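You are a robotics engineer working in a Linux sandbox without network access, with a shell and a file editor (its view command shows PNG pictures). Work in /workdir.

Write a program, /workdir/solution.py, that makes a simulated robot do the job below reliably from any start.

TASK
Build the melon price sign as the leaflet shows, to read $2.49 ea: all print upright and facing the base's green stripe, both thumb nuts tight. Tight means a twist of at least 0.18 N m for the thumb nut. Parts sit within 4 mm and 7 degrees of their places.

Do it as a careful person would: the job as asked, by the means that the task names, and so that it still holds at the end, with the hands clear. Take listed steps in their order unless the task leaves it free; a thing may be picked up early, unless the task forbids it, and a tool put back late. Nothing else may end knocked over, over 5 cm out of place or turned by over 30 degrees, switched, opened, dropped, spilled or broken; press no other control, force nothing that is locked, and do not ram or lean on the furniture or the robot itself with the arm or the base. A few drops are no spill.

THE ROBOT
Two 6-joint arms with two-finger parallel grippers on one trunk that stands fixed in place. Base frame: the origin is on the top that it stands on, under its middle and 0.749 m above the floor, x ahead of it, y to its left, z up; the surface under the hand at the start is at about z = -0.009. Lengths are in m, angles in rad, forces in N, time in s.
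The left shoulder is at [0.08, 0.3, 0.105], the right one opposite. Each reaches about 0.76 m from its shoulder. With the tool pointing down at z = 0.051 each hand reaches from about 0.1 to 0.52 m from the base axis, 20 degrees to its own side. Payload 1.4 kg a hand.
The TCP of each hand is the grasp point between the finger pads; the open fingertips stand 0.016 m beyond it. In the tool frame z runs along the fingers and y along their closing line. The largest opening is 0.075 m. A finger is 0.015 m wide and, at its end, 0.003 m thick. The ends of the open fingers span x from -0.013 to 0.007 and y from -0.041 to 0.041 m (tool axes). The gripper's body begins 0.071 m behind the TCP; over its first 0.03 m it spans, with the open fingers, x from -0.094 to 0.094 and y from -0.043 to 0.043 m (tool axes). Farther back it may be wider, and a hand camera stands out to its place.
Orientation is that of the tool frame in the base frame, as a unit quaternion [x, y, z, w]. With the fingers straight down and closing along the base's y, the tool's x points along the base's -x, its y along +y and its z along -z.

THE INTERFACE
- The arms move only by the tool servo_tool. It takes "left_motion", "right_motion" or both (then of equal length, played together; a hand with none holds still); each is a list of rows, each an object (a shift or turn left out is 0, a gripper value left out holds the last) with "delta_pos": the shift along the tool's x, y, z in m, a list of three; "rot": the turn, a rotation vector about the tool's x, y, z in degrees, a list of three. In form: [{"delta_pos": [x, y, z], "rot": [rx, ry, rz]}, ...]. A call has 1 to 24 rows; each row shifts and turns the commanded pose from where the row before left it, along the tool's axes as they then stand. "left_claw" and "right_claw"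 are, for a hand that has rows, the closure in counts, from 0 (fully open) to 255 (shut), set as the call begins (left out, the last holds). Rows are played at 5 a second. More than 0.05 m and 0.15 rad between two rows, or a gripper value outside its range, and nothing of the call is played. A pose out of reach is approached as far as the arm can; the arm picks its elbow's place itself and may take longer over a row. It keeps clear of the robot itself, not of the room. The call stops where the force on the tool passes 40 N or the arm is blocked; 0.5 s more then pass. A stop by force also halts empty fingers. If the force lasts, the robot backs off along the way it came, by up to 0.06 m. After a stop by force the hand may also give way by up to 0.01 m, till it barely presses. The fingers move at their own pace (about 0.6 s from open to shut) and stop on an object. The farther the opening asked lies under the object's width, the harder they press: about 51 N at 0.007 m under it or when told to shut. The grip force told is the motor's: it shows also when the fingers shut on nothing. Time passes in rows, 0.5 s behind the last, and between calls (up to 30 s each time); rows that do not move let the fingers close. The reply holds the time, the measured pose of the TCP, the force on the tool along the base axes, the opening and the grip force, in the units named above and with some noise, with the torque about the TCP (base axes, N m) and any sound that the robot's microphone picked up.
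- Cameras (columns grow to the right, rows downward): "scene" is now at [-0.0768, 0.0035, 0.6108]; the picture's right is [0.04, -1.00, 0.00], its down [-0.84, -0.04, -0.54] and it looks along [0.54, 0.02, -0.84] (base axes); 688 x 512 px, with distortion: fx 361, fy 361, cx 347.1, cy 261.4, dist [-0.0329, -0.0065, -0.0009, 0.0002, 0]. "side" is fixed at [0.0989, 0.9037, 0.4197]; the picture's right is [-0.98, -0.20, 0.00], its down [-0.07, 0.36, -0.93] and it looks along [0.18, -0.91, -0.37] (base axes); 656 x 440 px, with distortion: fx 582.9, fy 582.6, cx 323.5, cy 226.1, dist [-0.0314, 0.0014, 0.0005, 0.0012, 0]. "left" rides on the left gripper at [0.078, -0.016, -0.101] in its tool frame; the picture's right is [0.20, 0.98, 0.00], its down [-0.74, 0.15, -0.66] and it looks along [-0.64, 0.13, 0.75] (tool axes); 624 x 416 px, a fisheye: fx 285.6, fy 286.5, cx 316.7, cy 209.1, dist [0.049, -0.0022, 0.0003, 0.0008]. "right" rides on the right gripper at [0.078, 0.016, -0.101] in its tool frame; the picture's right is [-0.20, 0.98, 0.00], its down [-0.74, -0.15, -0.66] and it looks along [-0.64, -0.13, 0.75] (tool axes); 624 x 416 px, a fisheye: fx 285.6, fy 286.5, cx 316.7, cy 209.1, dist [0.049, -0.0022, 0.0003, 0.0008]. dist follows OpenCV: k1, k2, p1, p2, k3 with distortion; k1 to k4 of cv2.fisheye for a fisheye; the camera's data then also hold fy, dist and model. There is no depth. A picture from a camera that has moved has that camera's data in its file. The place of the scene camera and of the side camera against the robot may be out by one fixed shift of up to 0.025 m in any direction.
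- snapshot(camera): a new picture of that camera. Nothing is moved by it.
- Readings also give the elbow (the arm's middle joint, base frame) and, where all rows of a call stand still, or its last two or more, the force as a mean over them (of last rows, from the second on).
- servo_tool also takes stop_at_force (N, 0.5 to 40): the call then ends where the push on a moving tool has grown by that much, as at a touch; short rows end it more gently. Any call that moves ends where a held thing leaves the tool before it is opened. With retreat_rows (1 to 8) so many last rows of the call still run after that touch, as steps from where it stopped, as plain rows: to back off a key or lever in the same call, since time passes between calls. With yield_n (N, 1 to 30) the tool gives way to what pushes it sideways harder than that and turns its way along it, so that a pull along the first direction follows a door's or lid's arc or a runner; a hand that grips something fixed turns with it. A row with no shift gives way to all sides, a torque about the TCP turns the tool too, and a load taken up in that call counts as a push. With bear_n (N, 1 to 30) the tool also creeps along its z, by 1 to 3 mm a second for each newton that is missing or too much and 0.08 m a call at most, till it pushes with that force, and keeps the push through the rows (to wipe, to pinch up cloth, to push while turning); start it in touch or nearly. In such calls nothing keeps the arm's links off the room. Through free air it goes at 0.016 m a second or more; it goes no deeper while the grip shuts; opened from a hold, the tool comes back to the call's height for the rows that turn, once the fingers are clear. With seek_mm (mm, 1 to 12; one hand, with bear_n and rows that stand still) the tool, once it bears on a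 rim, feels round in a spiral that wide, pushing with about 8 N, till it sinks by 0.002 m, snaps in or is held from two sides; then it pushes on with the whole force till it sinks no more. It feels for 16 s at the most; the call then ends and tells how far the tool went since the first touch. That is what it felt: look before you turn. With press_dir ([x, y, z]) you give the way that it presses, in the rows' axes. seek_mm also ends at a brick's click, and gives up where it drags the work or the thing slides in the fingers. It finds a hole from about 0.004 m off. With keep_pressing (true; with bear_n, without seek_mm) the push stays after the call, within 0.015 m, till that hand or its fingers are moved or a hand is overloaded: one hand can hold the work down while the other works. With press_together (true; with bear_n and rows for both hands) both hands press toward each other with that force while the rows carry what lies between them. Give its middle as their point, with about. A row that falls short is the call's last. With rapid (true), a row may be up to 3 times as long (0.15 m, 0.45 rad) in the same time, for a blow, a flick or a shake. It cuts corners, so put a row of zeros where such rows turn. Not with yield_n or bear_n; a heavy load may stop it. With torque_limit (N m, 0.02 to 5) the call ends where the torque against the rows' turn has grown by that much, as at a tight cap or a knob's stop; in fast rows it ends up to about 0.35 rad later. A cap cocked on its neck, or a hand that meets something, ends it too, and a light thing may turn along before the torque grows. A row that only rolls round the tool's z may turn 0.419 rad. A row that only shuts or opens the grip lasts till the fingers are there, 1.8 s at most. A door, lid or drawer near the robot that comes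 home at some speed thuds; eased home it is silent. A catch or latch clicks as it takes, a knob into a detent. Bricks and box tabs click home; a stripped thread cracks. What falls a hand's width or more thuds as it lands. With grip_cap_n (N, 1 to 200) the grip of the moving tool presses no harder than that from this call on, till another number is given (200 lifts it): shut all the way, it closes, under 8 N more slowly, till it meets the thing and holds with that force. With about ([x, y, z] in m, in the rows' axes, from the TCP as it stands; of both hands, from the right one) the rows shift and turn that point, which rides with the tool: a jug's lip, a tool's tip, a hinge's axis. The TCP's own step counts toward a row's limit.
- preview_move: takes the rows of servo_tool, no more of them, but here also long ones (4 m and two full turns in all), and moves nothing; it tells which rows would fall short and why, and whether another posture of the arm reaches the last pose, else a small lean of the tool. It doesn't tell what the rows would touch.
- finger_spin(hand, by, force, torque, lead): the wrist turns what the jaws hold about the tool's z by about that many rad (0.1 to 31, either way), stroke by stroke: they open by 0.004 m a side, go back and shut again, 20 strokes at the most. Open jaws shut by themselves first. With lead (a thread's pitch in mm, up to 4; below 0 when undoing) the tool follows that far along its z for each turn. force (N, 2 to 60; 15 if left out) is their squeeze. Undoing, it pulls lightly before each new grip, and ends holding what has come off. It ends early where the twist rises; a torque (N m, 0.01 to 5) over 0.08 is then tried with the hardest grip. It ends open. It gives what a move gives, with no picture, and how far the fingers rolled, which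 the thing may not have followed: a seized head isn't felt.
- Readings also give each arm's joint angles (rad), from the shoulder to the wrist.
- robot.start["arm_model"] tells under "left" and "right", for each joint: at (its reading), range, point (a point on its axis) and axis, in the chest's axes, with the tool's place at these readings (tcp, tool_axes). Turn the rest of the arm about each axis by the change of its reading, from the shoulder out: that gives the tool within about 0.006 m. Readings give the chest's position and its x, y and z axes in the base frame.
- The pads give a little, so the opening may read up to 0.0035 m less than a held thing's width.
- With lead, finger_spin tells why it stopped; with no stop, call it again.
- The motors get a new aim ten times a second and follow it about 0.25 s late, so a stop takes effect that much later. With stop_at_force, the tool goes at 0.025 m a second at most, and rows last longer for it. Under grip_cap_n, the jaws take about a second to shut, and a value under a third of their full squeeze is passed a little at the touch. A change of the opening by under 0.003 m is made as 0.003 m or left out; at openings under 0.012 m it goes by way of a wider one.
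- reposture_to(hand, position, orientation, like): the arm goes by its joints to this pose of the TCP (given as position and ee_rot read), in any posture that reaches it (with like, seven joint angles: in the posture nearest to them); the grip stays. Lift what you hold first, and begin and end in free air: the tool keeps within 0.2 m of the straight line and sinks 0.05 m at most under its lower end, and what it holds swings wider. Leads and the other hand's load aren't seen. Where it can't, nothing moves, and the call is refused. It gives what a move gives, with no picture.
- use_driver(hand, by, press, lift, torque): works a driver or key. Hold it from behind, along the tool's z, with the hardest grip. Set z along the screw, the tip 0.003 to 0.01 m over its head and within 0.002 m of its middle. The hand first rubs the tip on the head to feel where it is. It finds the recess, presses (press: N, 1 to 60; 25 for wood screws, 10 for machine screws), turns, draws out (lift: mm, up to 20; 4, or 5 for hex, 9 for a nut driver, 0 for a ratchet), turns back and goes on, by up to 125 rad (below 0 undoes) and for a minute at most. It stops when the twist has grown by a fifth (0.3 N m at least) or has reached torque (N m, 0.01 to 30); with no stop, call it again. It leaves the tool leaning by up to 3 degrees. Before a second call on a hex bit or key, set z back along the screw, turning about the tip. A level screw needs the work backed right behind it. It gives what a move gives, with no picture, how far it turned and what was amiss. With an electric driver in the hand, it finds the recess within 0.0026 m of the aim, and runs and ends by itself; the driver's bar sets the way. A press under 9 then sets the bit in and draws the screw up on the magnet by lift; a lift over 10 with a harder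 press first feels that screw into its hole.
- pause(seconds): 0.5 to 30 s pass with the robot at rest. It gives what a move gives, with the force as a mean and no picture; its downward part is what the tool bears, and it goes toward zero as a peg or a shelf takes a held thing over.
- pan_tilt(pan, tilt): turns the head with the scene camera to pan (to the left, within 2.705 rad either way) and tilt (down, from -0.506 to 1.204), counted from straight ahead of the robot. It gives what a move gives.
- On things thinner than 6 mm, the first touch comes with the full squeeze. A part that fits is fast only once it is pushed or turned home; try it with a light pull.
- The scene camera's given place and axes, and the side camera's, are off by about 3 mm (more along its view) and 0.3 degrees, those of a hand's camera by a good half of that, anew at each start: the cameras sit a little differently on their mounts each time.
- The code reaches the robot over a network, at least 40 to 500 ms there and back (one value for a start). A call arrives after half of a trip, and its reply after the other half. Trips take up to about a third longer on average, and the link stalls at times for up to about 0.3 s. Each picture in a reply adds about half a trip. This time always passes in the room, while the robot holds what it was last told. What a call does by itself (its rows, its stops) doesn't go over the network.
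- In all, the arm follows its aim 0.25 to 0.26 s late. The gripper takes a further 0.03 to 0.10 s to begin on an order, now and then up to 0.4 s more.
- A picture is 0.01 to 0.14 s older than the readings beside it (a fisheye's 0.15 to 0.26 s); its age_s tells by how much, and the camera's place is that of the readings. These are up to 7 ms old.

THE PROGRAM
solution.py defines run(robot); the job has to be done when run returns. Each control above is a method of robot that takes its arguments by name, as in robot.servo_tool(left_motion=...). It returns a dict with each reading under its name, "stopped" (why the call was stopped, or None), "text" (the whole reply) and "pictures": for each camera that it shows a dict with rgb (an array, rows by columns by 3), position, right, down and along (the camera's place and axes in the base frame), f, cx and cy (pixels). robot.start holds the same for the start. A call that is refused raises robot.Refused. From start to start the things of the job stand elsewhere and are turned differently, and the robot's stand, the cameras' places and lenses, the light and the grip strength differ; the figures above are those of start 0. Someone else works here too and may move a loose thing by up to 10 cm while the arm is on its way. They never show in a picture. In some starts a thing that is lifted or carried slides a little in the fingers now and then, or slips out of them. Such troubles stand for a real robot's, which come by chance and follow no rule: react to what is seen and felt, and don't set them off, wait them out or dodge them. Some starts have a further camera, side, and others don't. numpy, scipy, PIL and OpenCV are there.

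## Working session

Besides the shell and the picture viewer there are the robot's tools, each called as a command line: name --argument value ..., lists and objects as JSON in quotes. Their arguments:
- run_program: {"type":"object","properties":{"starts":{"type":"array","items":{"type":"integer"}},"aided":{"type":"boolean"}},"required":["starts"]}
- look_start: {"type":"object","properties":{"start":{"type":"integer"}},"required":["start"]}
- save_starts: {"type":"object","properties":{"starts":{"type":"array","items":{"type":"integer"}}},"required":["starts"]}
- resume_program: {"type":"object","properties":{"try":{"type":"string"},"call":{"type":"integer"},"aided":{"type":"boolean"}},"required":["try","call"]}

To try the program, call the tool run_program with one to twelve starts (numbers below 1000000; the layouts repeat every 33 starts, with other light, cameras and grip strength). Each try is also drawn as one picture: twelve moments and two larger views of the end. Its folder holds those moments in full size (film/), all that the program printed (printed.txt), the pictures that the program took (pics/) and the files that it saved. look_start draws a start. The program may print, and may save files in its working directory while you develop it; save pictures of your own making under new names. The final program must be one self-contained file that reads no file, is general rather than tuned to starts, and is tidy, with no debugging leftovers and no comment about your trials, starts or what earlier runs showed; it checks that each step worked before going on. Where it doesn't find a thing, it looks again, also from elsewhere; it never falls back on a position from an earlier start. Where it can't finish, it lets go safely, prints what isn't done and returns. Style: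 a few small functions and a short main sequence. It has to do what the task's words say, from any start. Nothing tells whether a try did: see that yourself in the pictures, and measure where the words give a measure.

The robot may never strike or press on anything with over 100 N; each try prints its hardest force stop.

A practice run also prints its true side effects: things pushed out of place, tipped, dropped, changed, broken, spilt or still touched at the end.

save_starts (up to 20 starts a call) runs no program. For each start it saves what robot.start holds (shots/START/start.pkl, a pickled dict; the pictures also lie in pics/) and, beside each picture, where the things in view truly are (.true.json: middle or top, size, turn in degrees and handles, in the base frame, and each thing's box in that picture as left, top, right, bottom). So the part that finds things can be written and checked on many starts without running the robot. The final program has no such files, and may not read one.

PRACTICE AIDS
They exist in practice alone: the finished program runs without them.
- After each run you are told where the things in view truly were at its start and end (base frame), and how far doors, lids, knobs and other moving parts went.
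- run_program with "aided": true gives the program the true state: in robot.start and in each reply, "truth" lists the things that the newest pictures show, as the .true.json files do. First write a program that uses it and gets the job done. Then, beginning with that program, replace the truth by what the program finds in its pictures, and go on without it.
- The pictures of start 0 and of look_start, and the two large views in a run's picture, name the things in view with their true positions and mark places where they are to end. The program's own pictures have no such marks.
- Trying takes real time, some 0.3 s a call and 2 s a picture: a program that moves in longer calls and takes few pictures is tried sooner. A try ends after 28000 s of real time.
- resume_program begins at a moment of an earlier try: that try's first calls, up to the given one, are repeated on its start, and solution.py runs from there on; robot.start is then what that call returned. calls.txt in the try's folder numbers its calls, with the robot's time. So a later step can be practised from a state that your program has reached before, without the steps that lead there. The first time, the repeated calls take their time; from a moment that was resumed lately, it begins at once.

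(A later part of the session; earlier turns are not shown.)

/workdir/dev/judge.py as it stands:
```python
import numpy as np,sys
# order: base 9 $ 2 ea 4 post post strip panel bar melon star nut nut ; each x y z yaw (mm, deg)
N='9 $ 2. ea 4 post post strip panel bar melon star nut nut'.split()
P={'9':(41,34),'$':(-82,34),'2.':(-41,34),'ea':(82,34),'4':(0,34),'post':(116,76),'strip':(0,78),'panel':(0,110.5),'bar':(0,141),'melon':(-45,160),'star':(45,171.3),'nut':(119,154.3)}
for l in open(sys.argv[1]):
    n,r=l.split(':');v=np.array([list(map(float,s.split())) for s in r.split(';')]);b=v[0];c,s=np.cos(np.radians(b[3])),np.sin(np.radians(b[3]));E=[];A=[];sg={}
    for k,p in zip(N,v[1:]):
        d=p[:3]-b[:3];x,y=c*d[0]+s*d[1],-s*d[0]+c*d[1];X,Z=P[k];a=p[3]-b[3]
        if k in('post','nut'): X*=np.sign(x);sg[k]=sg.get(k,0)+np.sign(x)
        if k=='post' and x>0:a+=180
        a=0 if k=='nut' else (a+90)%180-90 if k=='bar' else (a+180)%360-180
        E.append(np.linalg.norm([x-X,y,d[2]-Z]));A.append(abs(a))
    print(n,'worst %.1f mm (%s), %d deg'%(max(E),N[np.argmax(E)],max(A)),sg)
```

View /workdir/runs/038_start202/film.png

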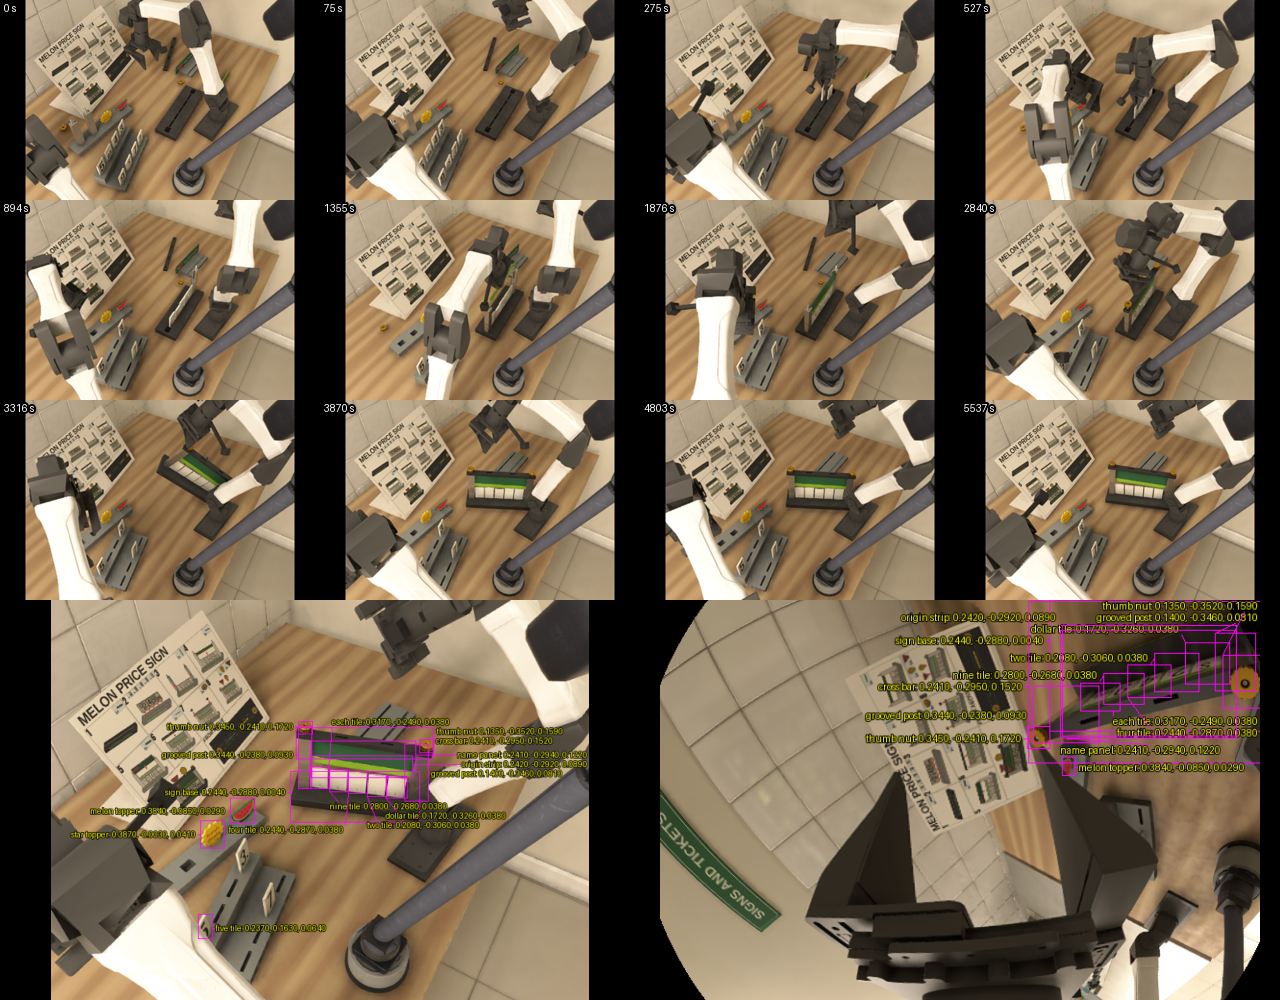

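```bash
cd /workdir; cat > /tmp/j038.txt <<'E'
200: 339 -183 2 -81;345 -224 36 -82;326 -102 36 -81;332 -142 36 -81;351 -264 36 -81;339 -183 36 -81;356 -298 78 98;321 -69 78 -82;339 -183 80 -81;338 -183 113 -81;339 -182 143 99;331 -138 162 -81;346 -226 174 -81;357 -301 157 159;320 -66 157 0
201: 276 -220 7 91;275 -178 41 91;277 -302 41 91;277 -261 41 91;274 -138 41 91;276 -219 41 91;274 -104 83 -90;278 -336 83 90;276 -219 85 91;276 -220 118 91;275 -221 148 91;276 -266 167 91;274 -176 179 91;274 -101 162 0;278 -339 162 0
203: 137 21 9 -94;135 -19 43 -93;142 103 43 -94;140 62 43 -93;132 -61 43 -93;137 21 43 -94;130 -94 85 86;144 137 85 -95;137 21 87 -93;137 21 120 -93;137 22 150 -94;140 67 169 -94;134 -23 181 -93;130 -97 164 0;144 140 164 0
204: 257 -52 10 93;254 -11 44 93;261 -134 44 93;257 -93 44 93;252 30 44 93;257 -52 44 93;263 -167 86 93;250 63 86 -87;257 -52 88 93;257 -52 121 93;256 -52 151 -86;259 -97 170 93;254 -8 182 95;250 66 165 0;263 -170 165 0
205: 348 0 3 -178;307 -1 37 -178;430 3 37 -178;389 2 37 -178;266 -3 37 -178;348 0 37 -178;464 4 79 -178;232 -4 79 1;348 0 81 -178;347 0 114 -178;349 0 144 -178;394 2 163 -178;304 1 175 -178;229 -4 158 0;467 4 158 0
206: 257 -149 7 -87;259 -190 41 -87;253 -67 41 -87;255 -108 41 -87;261 -230 41 -87;257 -149 41 -87;263 -265 83 92;251 -33 83 -88;257 -148 85 -87;257 -149 117 -87;258 -148 148 93;255 -103 167 -87;260 -193 178 -87;263 -268 161 0;251 -30 161 0
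207: 206 -204 4 -87;208 -245 38 -88;202 -123 38 -87;204 -164 38 -88;210 -286 38 -87;206 -204 38 -88;201 -89 80 -88;212 -320 80 92;206 -204 82 -87;206 -204 114 -87;206 -204 145 93;204 -159 164 -86;209 -249 175 -87;200 -86 158 0;212 -322 158 0
208: 249 109 12 67;265 146 46 67;217 34 46 66;233 71 46 67;281 184 46 66;250 109 46 67;203 3 88 66;295 216 88 -114;249 110 90 67;249 109 122 67;248 109 153 -113;229 69 172 67;266 151 183 66;296 218 166 0;202 0 166 0
209: 303 -214 8 8;344 -208 42 9;222 -226 42 8;263 -220 42 8;384 -202 42 8;303 -214 42 8;418 -198 84 -173;189 -231 84 8;304 -214 86 8;303 -214 118 8;302 -215 149 -171;258 -221 168 9;347 -207 179 9;421 -197 162 0;186 -232 162 0
E
python dev/judge.py /tmp/j038.txt; cd runs/038_start202; ls pics | sed -n '1,6p;1000,1004p'; cat pics/$(ls pics | grep json | sed -n 500p); echo; cat printed.txt | head -20; awk '$2>2800 && $2<3330' calls.txt | sed -n '1p;$p'; grep -c snapshot calls.txt
```

```text
200 worst 1.6 mm (star), 1 deg {'post': np.float64(0.0), 'nut': np.float64(0.0)}
201 worst 1.7 mm (star), 1 deg {'post': np.float64(0.0), 'nut': np.float64(0.0)}
203 worst 1.6 mm (nut), 1 deg {'post': np.float64(0.0), 'nut': np.float64(0.0)}
204 worst 2.1 mm (2.), 2 deg {'post': np.float64(0.0), 'nut': np.float64(0.0)}
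205 worst 2.8 mm (star), 1 deg {'post': np.float64(0.0), 'nut': np.float64(0.0)}
206 worst 1.4 mm (bar), 1 deg {'post': np.float64(0.0), 'nut': np.float64(0.0)}
207 worst 1.4 mm (post), 1 deg {'post': np.float64(0.0), 'nut': np.float64(0.0)}
208 worst 2.8 mm (melon), 1 deg {'post': np.float64(0.0), 'nut': np.float64(0.0)}
209 worst 1.7 mm (nut), 1 deg {'post': np.float64(0.0), 'nut': np.float64(0.0)}
000_left.json
000_left.png
000_right.json
000_right.png
000_scene.json
000_scene.png
2686_left.png
2689_left.json
2689_left.png
2692_left.json
2692_left.png
{"position": [0.2601, 0.4104, 0.3923], "right": [0.8584, 0.123, 0.498], "down": [-0.2043, -0.8084, 0.552], "along": [0.4705, -0.5756, -0.6688], "f": 285.6, "cx": 316.7, "cy": 209.1, "fy": 286.5, "dist": [0.049, -0.0022, 0.0003, 0.0008], "model": "fisheye", "age_s": 0.185}
origin strip: the origin strip does not go in
cross bar: stopped in row 9 (right hand): the held thing left the tool; the commanded pose is now the measured one
nut 2: the nut 2 is not between the fingers
nut 2: the right arm is held back
nut 2: the right arm is held back
nut 2: the right arm is held back
nut 2: the right arm is held back
nut 2: stopped in row 6 (right hand): the held thing left the tool; the commanded pose is now the measured one
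nut 2: not found: base
nut 2: not found: base
nut 2: not found: base
nut 2: not found: base
nut 2: not found: base
nut 2: not found: base
nut 2: not found: base
nut 2: not found: base
Not done (not found: base): nut 2, star topper, melon topper
1943 2800.2 s pause
2225 3326.4 s servo_tool
915
```

```bash
cd /workdir; cat src/e_motion.py; sed -n '/^class Arm/,/^class Cell/p' src/c_belief.py
```

```text
# ---------------------------------------------------------------- moving without touching

PARK = np.array([0, -.6, 1.45, 1.48, 0, 0])
ESCAPE = np.array([.025, .06, .12])
MAST = np.vstack([beads((0, 0, 10), (0, 0, 50), 58, 2), beads((-5, 0, 110), (-130, 0, 600), 35, 10)])


class Room:
    """All that an arm must keep clear of. Spared things are left out; postures are those of the other arm."""

    def __init__(self, arm, spared=(), postures=None):
        self.arm, self.load = arm, arm.held()
        solids = arm.cell.solids([self.load, *spared])
        self.poses, self.halves = inv([T for T, _ in solids]), np.array([half for _, half in solids])
        other = arm.other()
        groups = other.balls(other.q, 0)[:1]
        for q in [other.q] if postures is None else postures:
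            groups += [(centres, radii + .012 * (radii > .03)) for centres, radii in other.balls(q, other.opening)[1:]]
        self.posts = np.vstack([MAST, np.column_stack(joined(groups))])

    def gaps(self, centres, radii):
        """Clearance of each ball from the surroundings."""
        gap = ball_gaps(centres, radii, self.posts[:, :3], self.posts[:, 3])
        points = np.ascontiguousarray(centres.reshape(-1, 3).T)
        for T, half in zip(self.poses, self.halves):
            outside = np.maximum(np.abs(T[:3, :3] @ points + T[:3, 3:]) - half[:, None], 0)
            gap = np.minimum(gap, np.sqrt((outside ** 2).sum(0)).reshape(gap.shape) - radii)
        return gap

    def check(self, q, opening, loaded=False):
        """Centres and clearances of the arm's balls, for a list of readings q."""
        groups = self.arm.balls(q, opening)
        if loaded and self.load:
            points = self.load.shape.points
            groups.append((apply(self.arm.frames(q)[-1] @ self.load.local(), points), np.full(len(points), .002)))
        (centres, radii), outer = joined(groups[1:]), joined(groups[4:])
        gap = self.gaps(centres, radii)
        own = gap[:, -len(outer[1]):]
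        inner = joined([(c, r + margin) for (c, r), margin in zip(groups, (.003, 0, -.005))])
        np.minimum(own, ball_gaps(*outer, *inner), out=own)
        return centres, gap

    def clearance(self, q, opening, loaded=False):
        return self.check(q, opening, loaded)[1].min(1) if len(q) else np.zeros(0)


def joined(groups):
    return np.concatenate([c for c, _ in groups], -2), np.concatenate([r for _, r in groups])


def ball_gaps(centres, radii, others, other_radii):
    square = ((centres ** 2).sum(-1)[..., None] + (others ** 2).sum(-1)[..., None, :]
              - 2 * centres @ np.swapaxes(others, -1, -2))
    return (np.sqrt(np.abs(square)) - other_radii).min(-1) - radii


def route(arm, goal):
    """A joint path to the goal that keeps a margin, which may shrink only toward its two ends."""
    room, random = Room(arm), arm.cell.random
    end_centres, end_gaps = room.check(np.array([arm.q, goal]), arm.opening, True)
    end_margins = end_gaps - .3 * np.abs(end_gaps) - .001

    def free(a, b, margin=.025, growth=.15):
        for step in (.2, .025):
            q = np.linspace(a, b, int(np.abs(b - a).max() / step) + 3)
            centres, gaps = room.check(q, arm.opening, True)
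            away = norm(centres[:, None] - end_centres, axis=-1)
            if wrist_radius(q).min() < .04 or (gaps < np.minimum(margin, (end_margins + growth * away).min(1))).any():
                return False
        return True

    if end_gaps[1].min() < -.004:
        return []
    if free(arm.q, goal):
        return [goal]
    trees = [[[arm.q]], [[goal]]]
    for tree in trees:
        T = arm.frames(tree[0][0])[-1]
        back, *sideways = (T @ shift(side * ESCAPE, 0, -ESCAPE) for side in (0, 1, -1))
        for escape in (back, shift(z=ESCAPE) @ T, *sideways):
            path = tree[0]
            for via in arm.clip(arm.joints(escape)):
                if free(path[-1], via, growth=.06):
                    path = path + [via]
                    tree.append(path)
    for attempt in range(500):
        caution, boldness = (.025 - attempt * 3e-5, .15 - attempt * 2e-4), min(1, .15 + attempt / 80)
        via = arm.q + np.clip(random.uniform(-.3, 1.3), 0, 1) * (goal - arm.q)
        via[1:5] += random.uniform(0, boldness) * (PARK - via)[1:5]
        via = arm.clip(np.clip(via + random.normal(0, .4 * boldness * random.random(), 6), LOW + .03, HIGH - .03))
        reached = []
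        for tree in trees:
            nearest = sorted(tree, key=lambda path: norm(path[-1] - via))[:3]
            reached.append(next((path + [via] for path in nearest if free(path[-1], via, *caution)), None))
            tree += filter(None, reached[-1:])
        if all(reached):
            rest, path = reached[0] + reached[1][-2::-1], []
            while len(rest) > 1:
                rest = rest[next(k for k in range(len(rest) - 1, 0, -1) if k == 1 or free(rest[0], rest[k])):]
                path.append(rest[0])
            return path
    return []


def reach(arm, q):
    """Goes to the readings q if there is a free way; tells whether there was."""
    for load in filter(None, [arm.held(), arm.other().held()]):
        load.loosen(load.slide(2, 1))
    for _ in range(2):
        path = route(arm, arm.clip(q))
        if not path:
            return False
        arm.bias *= .3
        if arm.drive(path[:-1] + [path[-1] + lead(arm, *[arm.q, *path][-2:])]):
            arm.trim_aim()
            break
    return True


def travel(arm, q):
    if not reach(arm, q):
        raise Setback(f'no free way for the {arm.hand} arm')


def lead(arm, start, goal):
    """How far the command must run ahead for the joints to get to the goal against their friction."""
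    return friction(goal) * np.clip((goal - start) / .002, -1, 1) + arm.bias


def make_way(arm, postures):
    """Parks the arm high up and clear of the postures that the other arm is going to take."""
    parks = PARK + np.outer([0, .5, 1, -.5, 1.4], [SIDE[arm.hand], 0, 0, 0, 0, 0])
    parks[:, 5] = 0 if arm.held() else arm.q[5]
    theirs = joined([group for q in postures for group in arm.other().balls(q, .075)])
    room = np.minimum(ball_gaps(*joined(arm.balls(parks, .075)[2:]), *theirs).min(1), .09)
    order = np.argsort((Room(arm, postures=[]).clearance(parks, .075) < .03) - room, kind='stable')
    return any(np.abs(arm.q - q).max() < .1 or reach(arm, q) for q in parks[order])


def park_both(cell):
    """Parks the arms in whichever order they get past each other."""
    for arm in 2 * cell.arms:
        make_way(arm, [arm.other().q])


def open_to(arm, opening):
    """Sets the opening of the empty hand, after withdrawing it if something is near the fingers."""
    if abs(arm.opening - opening) < .002:
        return
    if min(Room(arm).clearance(arm.q[None], w)[0] for w in np.linspace(arm.opening, opening, 4)) < .005:
        if not make_way(arm, [arm.other().q]):
            raise Setback(f'no room to open the {arm.hand} hand')
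    arm.grip(opening)


def steer(arm, T, pace=.4):
    """Moves the tool in a straight line to a pose close by."""
    if norm((arm.frames(arm.clip(arm.joints(T)))[-1] - T)[:3, 3]) > .008:
        raise Setback(f'the {arm.hand} arm is at the end of its reach')
    move, ahead = untwist(inv(arm.pose()) @ T), lead(arm, arm.q, arm.joints(T))
    shares = np.linspace(0, 1, int(max(norm(move[:3]) / .015, norm(move[3:]) / .13)) + 2)[1:]
    arm.drive([arm.joints(arm.pose() @ twist(move * u)) + ahead for u in shares], pace)


def learn(arm, T, gain=.4):
    """Remembers by how much the joints fell short of the tool pose T."""
    bias = arm.bias + gain * (arm.joints(T) - arm.q)
    move = jacobian(arm.frames(arm.q), T[:3, 3]) @ bias
    arm.bias = bias / max(1, norm(move[:3]) / .009, norm(move[3:]) / .03, norm(bias) / .08)


def settle(arm, target, tolerance=.001, tries=4):
    """Steers until the tool is at the pose that target() gives."""
    for _ in range(tries):
        error = untwist(inv(arm.pose()) @ target())
        if norm(error[:3]) + .03 * norm(error[3:]) < tolerance:
            break
        steer(arm, target())
        learn(arm, target())
class Arm:
    """One arm: its readings, its commanded pose, and the errors between readings and truth."""

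    def __init__(self, cell, hand):
        self.cell, self.hand, belief, start = cell, hand, cell.belief, cell.robot.start
        self.foot = shift(.06, .3 * SIDE[hand])
        self.stand = Frame(belief, None, self.foot @ turn('y', -.015), doubt(1.5, [.25, .4, .2]))
        self.at = belief.add(np.r_[np.zeros(6), WOBBLE, PLAY / 2, SAG / 2, .005, .005, .003])
        belief.blur(np.r_[self.at[:6], self.at[24:]], np.r_[np.eye(6), LEVERS] * OFFSET)
        belief.mean[self.at[12:24]] = np.r_[PLAY, SAG]
        self.q, self.lash, self.bias = np.zeros((3, 6))
        self.read(start)
        self.aim, self.aim_doubt = links(hand, self.q)[-1], np.zeros((6, 6))
        self.camera = Frame(belief, self, inv(self.aim) @ camera_pose(start['pictures'][hand]),
                            doubt([1.3, 1.3, 2], .2))
        self.lens = belief.add([.003, .8, .8])

    def read(self, reply):
        a, s = reply[self.hand + '_joint angles'], SIDE[self.hand]
        frames = links(self.hand, np.array([-s * a[0], a[1], a[3], a[4], s * (a[5] - PI / 2), s * a[6]]))
        frames[-1][:3, 3] = reply[self.hand + '_position']
        step = joints_for(self.hand, frames[-1]) - self.q
        self.q = self.q + step
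        self.opening = reply[self.hand + '_grip_width']
        self.push, self.torque = reply[self.hand + '_contact_force'][2], reply[self.hand + '_wrist_torque'][2]
        self.lash = np.clip(self.lash - step / .003, -1, 1)
        centres = np.array([apply(T, m[:3])[0] for T, m in zip(frames, MASSES)])
        load = np.array([np.cross(MASSES[j:, 3] @ (centres[j:] - frames[j][:3, 3]), -9.8 * UP)
                         @ frames[j][:3, AXES[j]] for j in range(6)])
        self.bend = np.hstack([np.eye(6), np.eye(6), np.diag(np.clip(40 * load + self.lash, -1, 1)), np.diag(load)])
        self.wobble(min(1, norm(step) / .5))

    def wobble(self, share):
        """A move renews this share of the errors that differ from one posture to the next."""
        self.cell.belief.blur(self.at[6:12], np.diag(WOBBLE) * (share + .2 * (share > .002)) ** .5, (1 - share) ** .5)

    def loosen(self, noise):
        self.cell.belief.blur(self.at[6:12], noise)

    def miss(self, q):
        """What the true joint angles have over the readings q."""
        errors = self.cell.belief.mean[self.at]
        return self.bend @ errors[:24] + joints_per_shift(self.hand, q, errors[24:]) @ errors[24:]

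    def frames(self, q):
        """True link frames at the readings q."""
        root = self.stand.pose() @ inv(self.foot)
        return [root @ T for T in links(self.hand, q + self.miss(q))]

    def joints(self, T):
        """Readings at which the tool truly is at T; out of reach the elbow's is that of a straight arm."""
        q = true = joints_for(self.hand, self.foot @ inv(self.stand.pose()) @ T)
        for _ in range(2 if q.size > 200 else 5):
            q = true - self.miss(q)
        return np.where(true[..., 2:3] > .4, q, true)

    def limits(self, q):
        """The range of the readings near q; the true joints must keep within theirs too."""
        miss = self.miss(q)
        return LOW - np.minimum(miss, 0), HIGH - np.maximum(miss, 0)

    def clip(self, q):
        return np.clip(q, *self.limits(q))

    def slack(self, q):
        """How far the joints are from their nearest limit, and from postures in which the arm can't be steered."""
        low, high = self.limits(q)
        return np.min([(q - low).min(-1), (high - q).min(-1), (q - low)[..., 2] - .2, 8 * (wrist_radius(q) - .05)], 0)

    def pose(self):
        return self.frames(self.q)[-1]

    def sway(self):
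        J, rates = self.stand.sway(), joints_per_shift(self.hand, self.q, self.cell.belief.mean[self.at[24:]])
        J[:, self.at] = jacobian(self.frames(self.q), np.zeros(3)) @ np.c_[self.bend, rates]
        return J

    def balls(self, q, opening):
        """Groups of (centres in the room, radii)."""
        frames = self.frames(q)
        return [(apply(frames[link], balls[:, :3]), balls[:, 3]) for link, balls in arm_balls(self.hand, opening)]

    def other(self):
        return next(arm for arm in self.cell.arms if arm is not self)

    def held(self):
        return next((thing for thing in self.cell.things.values() if thing.parent is self), None)

    def play(self, rows, **options):
        """Runs rows; tells whether they were all played in full."""
        for i in range(0, len(rows), 24):
            reply = self.cell.robot.servo_tool(**{self.hand + '_motion': rows[i:i + 24]}, **options)
            self.cell.read(reply)
            if reply['stopped'] or 'out of reach' in reply['text']:
                self.aim = links(self.hand, self.q - friction(self.q) * self.lash * (not reply['stopped']))[-1]
                self.aim_doubt = np.eye(6) * (0 if reply['stopped'] else .02) ** 2
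                if reply['stopped'] and 'torque' not in reply['stopped']:
                    self.other().aim = links(self.other().hand, self.other().q)[-1]
                    raise Setback(reply['stopped'])
                return False
        return True

    def drive(self, path, pace=1., **options):
        """Commands straight joint moves through the points of a path; tells whether they were played in full."""
        rows, here = [], self.q
        for goal in map(self.clip, path):
            begin = joints_for(self.hand, self.aim)
            probe = links(self.hand, np.linspace(begin, goal, 9))[-1]
            steps = np.array([untwist(step) for step in inv(probe[:-1]) @ probe[1:]])
            count = 8 * max(norm(steps[:, :3], axis=1).max() / .04, norm(steps[:, 3:], axis=1).max() / .14) / pace
            for T in links(self.hand, np.linspace(begin, goal, int(count) + 2)[1:])[-1]:
                step, self.aim = untwist(inv(self.aim) @ T), T
                rows.append({'delta_pos': step[:3].tolist(), 'rot': np.degrees(step[3:]).tolist()})
            rows += [STILL] * int(count * pace > 1)
        played = self.play(rows, **options)
        lag = untwist(inv(self.aim) @ links(self.hand, self.q)[-1])
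        if norm(lag[:3]) > .06 * max(norm((self.aim - self.foot)[:2, 3]), .5) or norm(lag[3:]) > .2:
            if path[-1] is not here:
                self.drive([self.q])
            self.aim = links(self.hand, self.q)[-1] if path[-1] is here else self.aim
            self.aim_doubt = np.eye(6) * .02 ** 2
            raise Setback(f'the {self.hand} arm is held back')
        return played

    def trim_aim(self):
        """Corrects the commanded pose, which the robot never tells, by where the arm has come to rest in free air."""
        frames = links(self.hand, self.q)
        H, noise = inv(jacobian(frames, np.zeros(3))), doubt(1, .12, frames[-1])
        spread = self.aim_doubt + noise @ noise.T
        gain = spread @ H.T @ inv(H @ spread @ H.T + .008 ** 2 * np.eye(6))
        self.aim = twist(gain @ (self.q - friction(self.q) * self.lash / 2 - joints_for(self.hand, self.aim))) @ self.aim
        self.aim_doubt = spread - gain @ H @ spread

    def grip(self, opening, wait=2):
        """Sets the fingers; if a stop cuts that short, it asks once more."""
        claw = {self.hand + '_claw': int(np.clip(round(255 * (1 - opening / .075)), 0, 255))}
        try:
            self.play([STILL] * wait, **claw)
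        except Setback:
            self.play([STILL] * wait, **claw)


class Cell:
```

```bash
cd /workdir; cat > /tmp/m202.py <<'E'
import cv2,glob,numpy as np,sys,os,json
D='/workdir/runs/038_start202/'
lo,hi,step,cols,w=map(int,sys.argv[1:6])
T={int(l.split()[0]):l.split()[1] for l in open(D+'calls.txt')}
fs=sorted((int(os.path.basename(f).split('_')[0]),f) for f in glob.glob(D+'pics/*.png'))
fs=[x for x in fs if lo<=x[0]<=hi][::step];ims=[]
for n,f in fs:
    im=cv2.resize(cv2.imread(f),(w,w*2//3),interpolation=cv2.INTER_AREA);cv2.putText(im,'%d %s %s'%(n,f.split('_')[-1][0],T[n]),(3,14),0,.5,(0,255,255),1);ims.append(im)
ims+=[ims[0]*0]*(-len(ims)%cols)
cv2.imwrite('/tmp/a.png',np.vstack([np.hstack(ims[i:i+cols]) for i in range(0,len(ims),cols)]));print(len(fs))
E
python /tmp/m202.py 1900 2225 2 7 260; awk '$1>=1940 && $1<=2225 {printf "%s:%s%s ", $1, substr($4,1,2), ($2-p>2.5? sprintf("(%.0f)",$2-p):""); } {p=$2}' runs/038_start202/calls.txt
```

```text
24
1940:se 1941:se 1942:se 1943:pa 1944:sn 1945:se 1946:pa 1947:sn 1948:se 1949:pa 1950:sn 1951:se 1952:pa 1953:sn 1954:se 1955:pa 1956:sn 1957:se 1958:pa 1959:sn 1960:se 1961:se 1962:se 1963:pa 1964:sn 1965:se 1966:se 1967:pa 1968:sn 1969:se(5) 1970:se 1971:se(3) 1972:pa 1973:sn 1974:se 1975:pa 1976:sn 1977:se 1978:se 1979:se 1980:pa 1981:sn 1982:se 1983:pa 1984:sn 1985:se 1986:se(3) 1987:pa 1988:sn 1989:se 1990:se 1991:se(6) 1992:se 1993:se(5) 1994:pa 1995:sn 1996:se 1997:se 1998:se(5) 1999:se 2000:se(5) 2001:pa 2002:sn 2003:se 2004:se 2005:se(5) 2006:se 2007:se(5) 2008:pa 2009:sn 2010:se 2011:se 2012:se 2013:se(5) 2014:se 2015:se(5) 2016:pa 2017:sn 2018:se 2019:se 2020:se(6) 2021:se 2022:se(5) 2023:pa 2024:sn 2025:se 2026:se 2027:se(6) 2028:se 2029:se(5) 2030:pa 2031:sn 2032:se 2033:se 2034:se(6) 2035:se 2036:se(5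) 2037:pa 2038:sn 2039:se 2040:se 2041:se 2042:se(5) 2043:se 2044:se(5) 2045:pa 2046:sn 2047:se 2048:se 2049:se 2050:se(5) 2051:se 2052:se(5) 2053:pa 2054:sn 2055:se 2056:se 2057:se(5) 2058:se 2059:se(5) 2060:pa 2061:sn 2062:se 2063:se 2064:se(6) 2065:se 2066:se(5) 2067:pa 2068:sn 2069:se 2070:se 2071:se(6) 2072:se 2073:se(5) 2074:pa 2075:sn 2076:se 2077:se 2078:se 2079:se(5) 2080:se 2081:se(5) 2082:pa 2083:sn 2084:se 2085:se 2086:se(5) 2087:se 2088:se(5) 2089:pa 2090:sn 2091:se 2092:se 2093:se 2094:se(5) 2095:se 2096:se(5) 2097:pa 2098:sn 2099:se 2100:se 2101:se 2102:se(5) 2103:se 2104:se(5) 2105:pa 2106:sn 2107:se 2108:se 2109:se(5) 2110:se 2111:se 2112:se 2113:se 2114:se 2115:se 2116:se 2117:se 2118:se 2119:se 2120:se 2121:se 2122:se 2123:se 2124:se 2125:se 2126:se 2127:se 2128:se(4) 2129:pa 2130:sn 2131:se 2132:se 2133:se 2134:se 2135:se 2136:se(3) 2137:se 2138:se(4) 2139:pa 2140:sn 2141:se 2142:pa 2143:sn 2144:se(4) 2145:pa 2146:sn 2147:se 2148:pa 2149:sn 2150:se(4) 2151:pa 2152:sn 2153:se 2154:se 2155:se 2156:pa 2157:sn 2158:se 2159:pa 2160:sn 2161:se(4) 2162:pa 2163:sn 2164:se 2165:pa 2166:sn 2167:se(4) 2168:pa 2169:sn 2170:se 2171:pa 2172:sn 2173:se(4) 2174:pa 2175:sn 2176:se(4) 2177:pa 2178:sn 2179:se 2180:se(26) 2181:se(3) 2182:pa 2183:sn 2184:se 2185:pa 2186:sn 2187:se 2188:pa 2189:sn 2190:se 2191:pa 2192:sn 2193:se 2194:se 2195:se 2196:se 2197:se 2198:se 2199:se(3) 2200:se 2201:se 2202:pa 2203:sn 2204:se(4) 2205:se 2206:se 2207:pa 2208:sn 2209:se(7) 2210:se 2211:pa 2212:sn 2213:se 2214:pa 2215:sn 2216:se(4) 2217:pa 2218:sn 2219:se 2220:pa 2221:sn 2222:se(4) 2223:pa 2224:sn 2225:se 
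```

View /tmp/a.png

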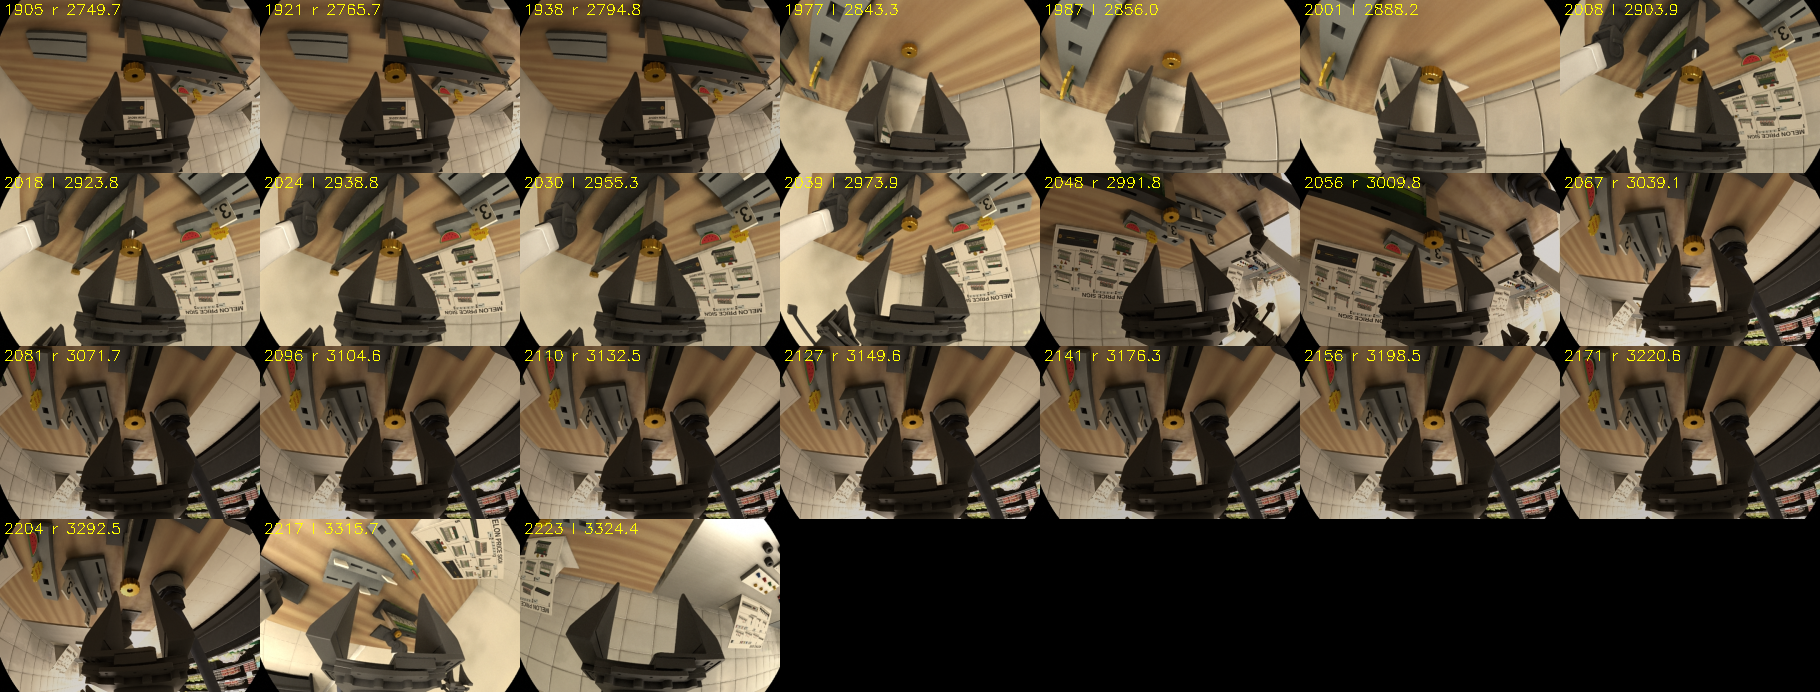

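```bash
cd /workdir; python /tmp/m202.py 2171 2250 1 4 468; ls runs/038_start202/pics | awk -F_ '$1>=2150 && $1<=2260' | grep png | tr '\n' ' '; sed -n '2106,2141p' runs/038_start202/calls.txt | tr '\n' ';'
```

```text
15
2156_right.png 2163_right.png 2171_right.png 2179_right.png 2204_right.png 2214_left.png 2217_left.png 2220_left.png 2223_left.png 2226_left.png 2231_right.png 2234_right.png 2237_right.png 2240_right.png 2243_right.png 2246_right.png 2249_right.png 2252_right.png 2257_right.png 2260_right.png 2106 3123.4 s snapshot;2107 3125.1 s servo_tool;2108 3126.9 s servo_tool;2109 3131.5 s servo_tool;2110 3132.5 s servo_tool;2111 3133.4 s servo_tool;2112 3134.4 s servo_tool;2113 3135.4 s servo_tool;2114 3136.3 s servo_tool;2115 3137.3 s servo_tool;2116 3138.3 s servo_tool;2117 3139.3 s servo_tool;2118 3140.2 s servo_tool;2119 3141.2 s servo_tool;2120 3142.2 s servo_tool;2121 3143.1 s servo_tool;2122 3144.1 s servo_tool;2123 3145.1 s servo_tool;2124 3146.1 s servo_tool;2125 3147.0 s servo_tool;2126 3148.0 s servo_tool;2127 3149.6 s servo_tool;2128 3153.6 s servo_tool;2129 3154.8 s pause;2130 3155.1 s snapshot;2131 3156.8 s servo_tool;2132 3157.9 s servo_tool;2133 3159.7 s servo_tool;2134 3161.5 s servo_tool;2135 3163.5 s servo_tool;2136 3166.7 s servo_tool;2137 3168.1 s servo_tool;2138 3172.3 s servo_tool;2139 3173.6 s pause;2140 3173.8 s snapshot;2141 3176.3 s servo_tool;
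```

View /tmp/a.png

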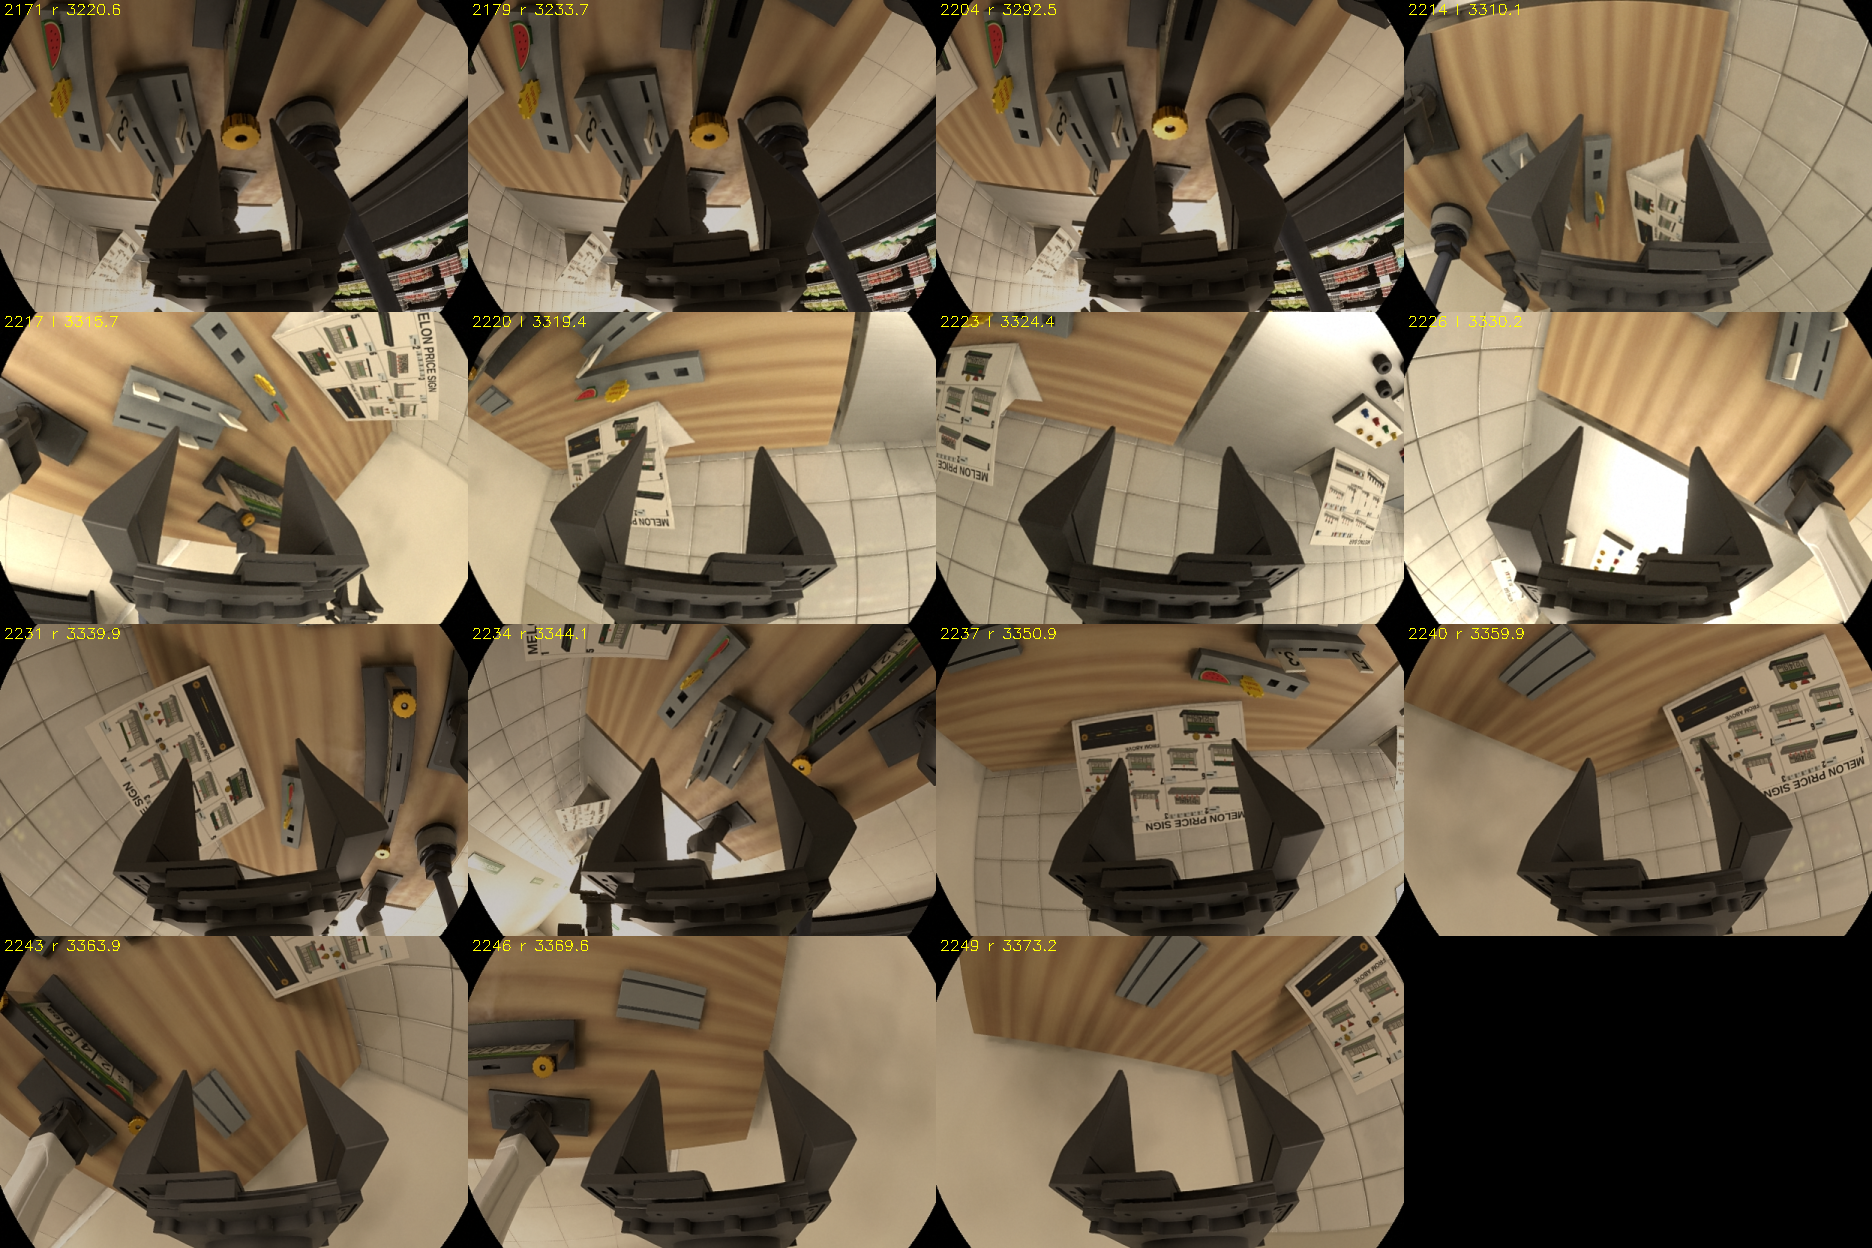

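View /workdir/runs/038_start202/film/08_3316s.png

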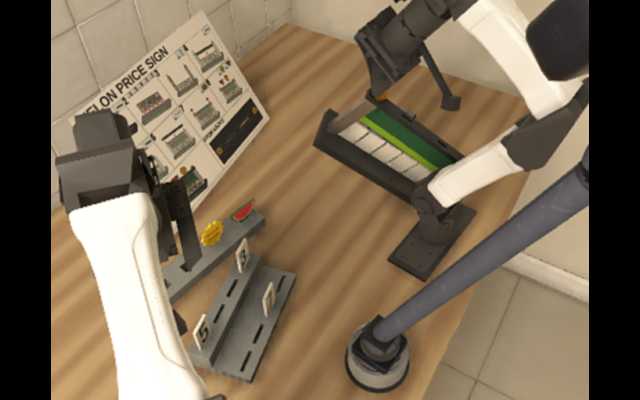

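```bash
cd /workdir; python /tmp/m202.py 2252 2300 1 5 370; sed -n '/^def take_stock/,/^def /p;/^def search/,/^def /p;/^def choose(/,/^def /p' src/g_find.py; grep -n "^def " src/g_find.py
```

```text
12
def choose(photos, thing, guesses, detail=0., least=.6):
    """Puts the thing at the guess (parent, pose, doubt) that the pictures bear out best, if any is good enough.

    With detail, a guess gains by explaining more edges than the others."""
    cell, belief = thing.cell, thing.belief
    before = thing.parent, thing.rest, belief.mean, belief.cov
    outcomes = [(0, before)]
    for guess in guesses:
        thing.attach(*guess)
        share, count = evidence(sorted(photos, key=lambda photo: norm(photo.eye - thing.middle()))[:8], cell.load_of(thing))
        if share > least and has_room(thing):
            score = share + .04 * (thing.parent is not cell.table) + detail * np.log(count)
            outcomes.append((score, (*guess[:2], belief.mean, belief.cov)))
        belief.mean, belief.cov = before[2:]
    note('choose', thing.name, len(guesses), 100 * np.sort([o[0] for o in outcomes])[::-1][:6])
    thing.parent, thing.rest, belief.mean, belief.cov = max(outcomes, key=first)[1]


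def first(items):
def search(photos, thing):
    """Looks for the thing in the pictures; tells whether it is there, else it stays where it was thought to be."""
    cell, last = thing.cell, thing.local()
    stay = [(cell.table, last, thing.drift(5, 2))] * (not thing.lost())
    thing.attach(cell.table, AWAY @ last, doubt(0, 0))
    choose(photos, thing, stay + thing.homes + (fallen_places if thing.fallen else standing_places)(photos, thing))
    if thing.lost():
        thing.attach(cell.table, last, thing.drift(5, 2, last))
        return False
    if thing.fallen and thing.parent is cell.table:
        spot, photos = thing.middle(), photos + close_ups(cell, thing.middle())
        slides = shift(np.arange(-.06, .061, .01) if thing.shape.size[0] > .1 else np.zeros(1))
        guesses = [(cell.table, T, thing.drift(3, 1, askew=True)) for T in thing.local() @ slides]
        guesses += thing.homes + fallen_places(photos, thing)
        choose(photos, thing, [g for g in guesses if norm((g[0].pose() @ g[1])[:3, 3] - spot) < .12], detail=.25)
    if thing.shape in PRINTS and (thing.fallen or thing.shape is STRIP):
        thing.unread = (-1, 1) * (thing.parent is cell.table or thing.shape is STRIP)
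    thing.fallen &= thing.parent is cell.table
    return True


def take_stock(cell, needed, photos=()):
def take_stock(cell, needed, photos=()):
    """Makes sure of where everything is; needed things that aren't found are looked for again from other places."""
    missing = [thing for thing in cell.things.values() if thing.parent is cell.table and thing.shape in TINTS]
    for aside in cell.random.permutation([.1, -.1, -.25]):
        photos = photos or survey(cell, NARROW_VIEWS + WIDE_VIEWS, aside)
        missing = [thing for thing in sorted(missing, key=lambda thing: thing.fallen) if not search(photos, thing)]
        photos, names = (), [thing.name for thing in needed if thing.root() in missing]
        if not names:
            return
    raise Astray('not found: ' + ', '.join(names))


def explore(cell):
27:def log_colours(rgb):
32:def likeness(colours, tints):
36:def limeness(colours):
40:def sample(image, pixels):
44:def measure_wood(arm, photos):
54:def chart(photos, tints, height, ignored=(), unknown=0.):
71:def patches(level, width, depth, free=lambda pose: True):
87:def tally(photo, thing):
95:def evidence(photos, things):
109:def has_room(thing):
117:def choose(photos, thing, guesses, detail=0., least=.6):
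135:def first(items):
139:def ground_at(thing, places):
148:def leanings(thing, place, width, depth):
158:def charted(photos, thing, height):
167:def standing_places(photos, thing):
178:def fallen_places(photos, thing):
193:def find_table(photos):
202:def raise_walls(cell, corners, sides):
223:def print_of(thing):
230:def face_of(thing, side):
236:def read_print(thing, colours, seen):
250:def face_views(arm, thing):
263:def read_face(cell, thing):
279:def find_front(cell, thing):
307:def calibrate_camera(arm):
314:def over_table(arm, q):
320:def survey(cell, views, aside=0.):
336:def list_kit(cell):
344:def close_ups(cell, point):
358:def search(photos, thing):
379:def take_stock(cell, needed, photos=()):
391:def explore(cell):
```

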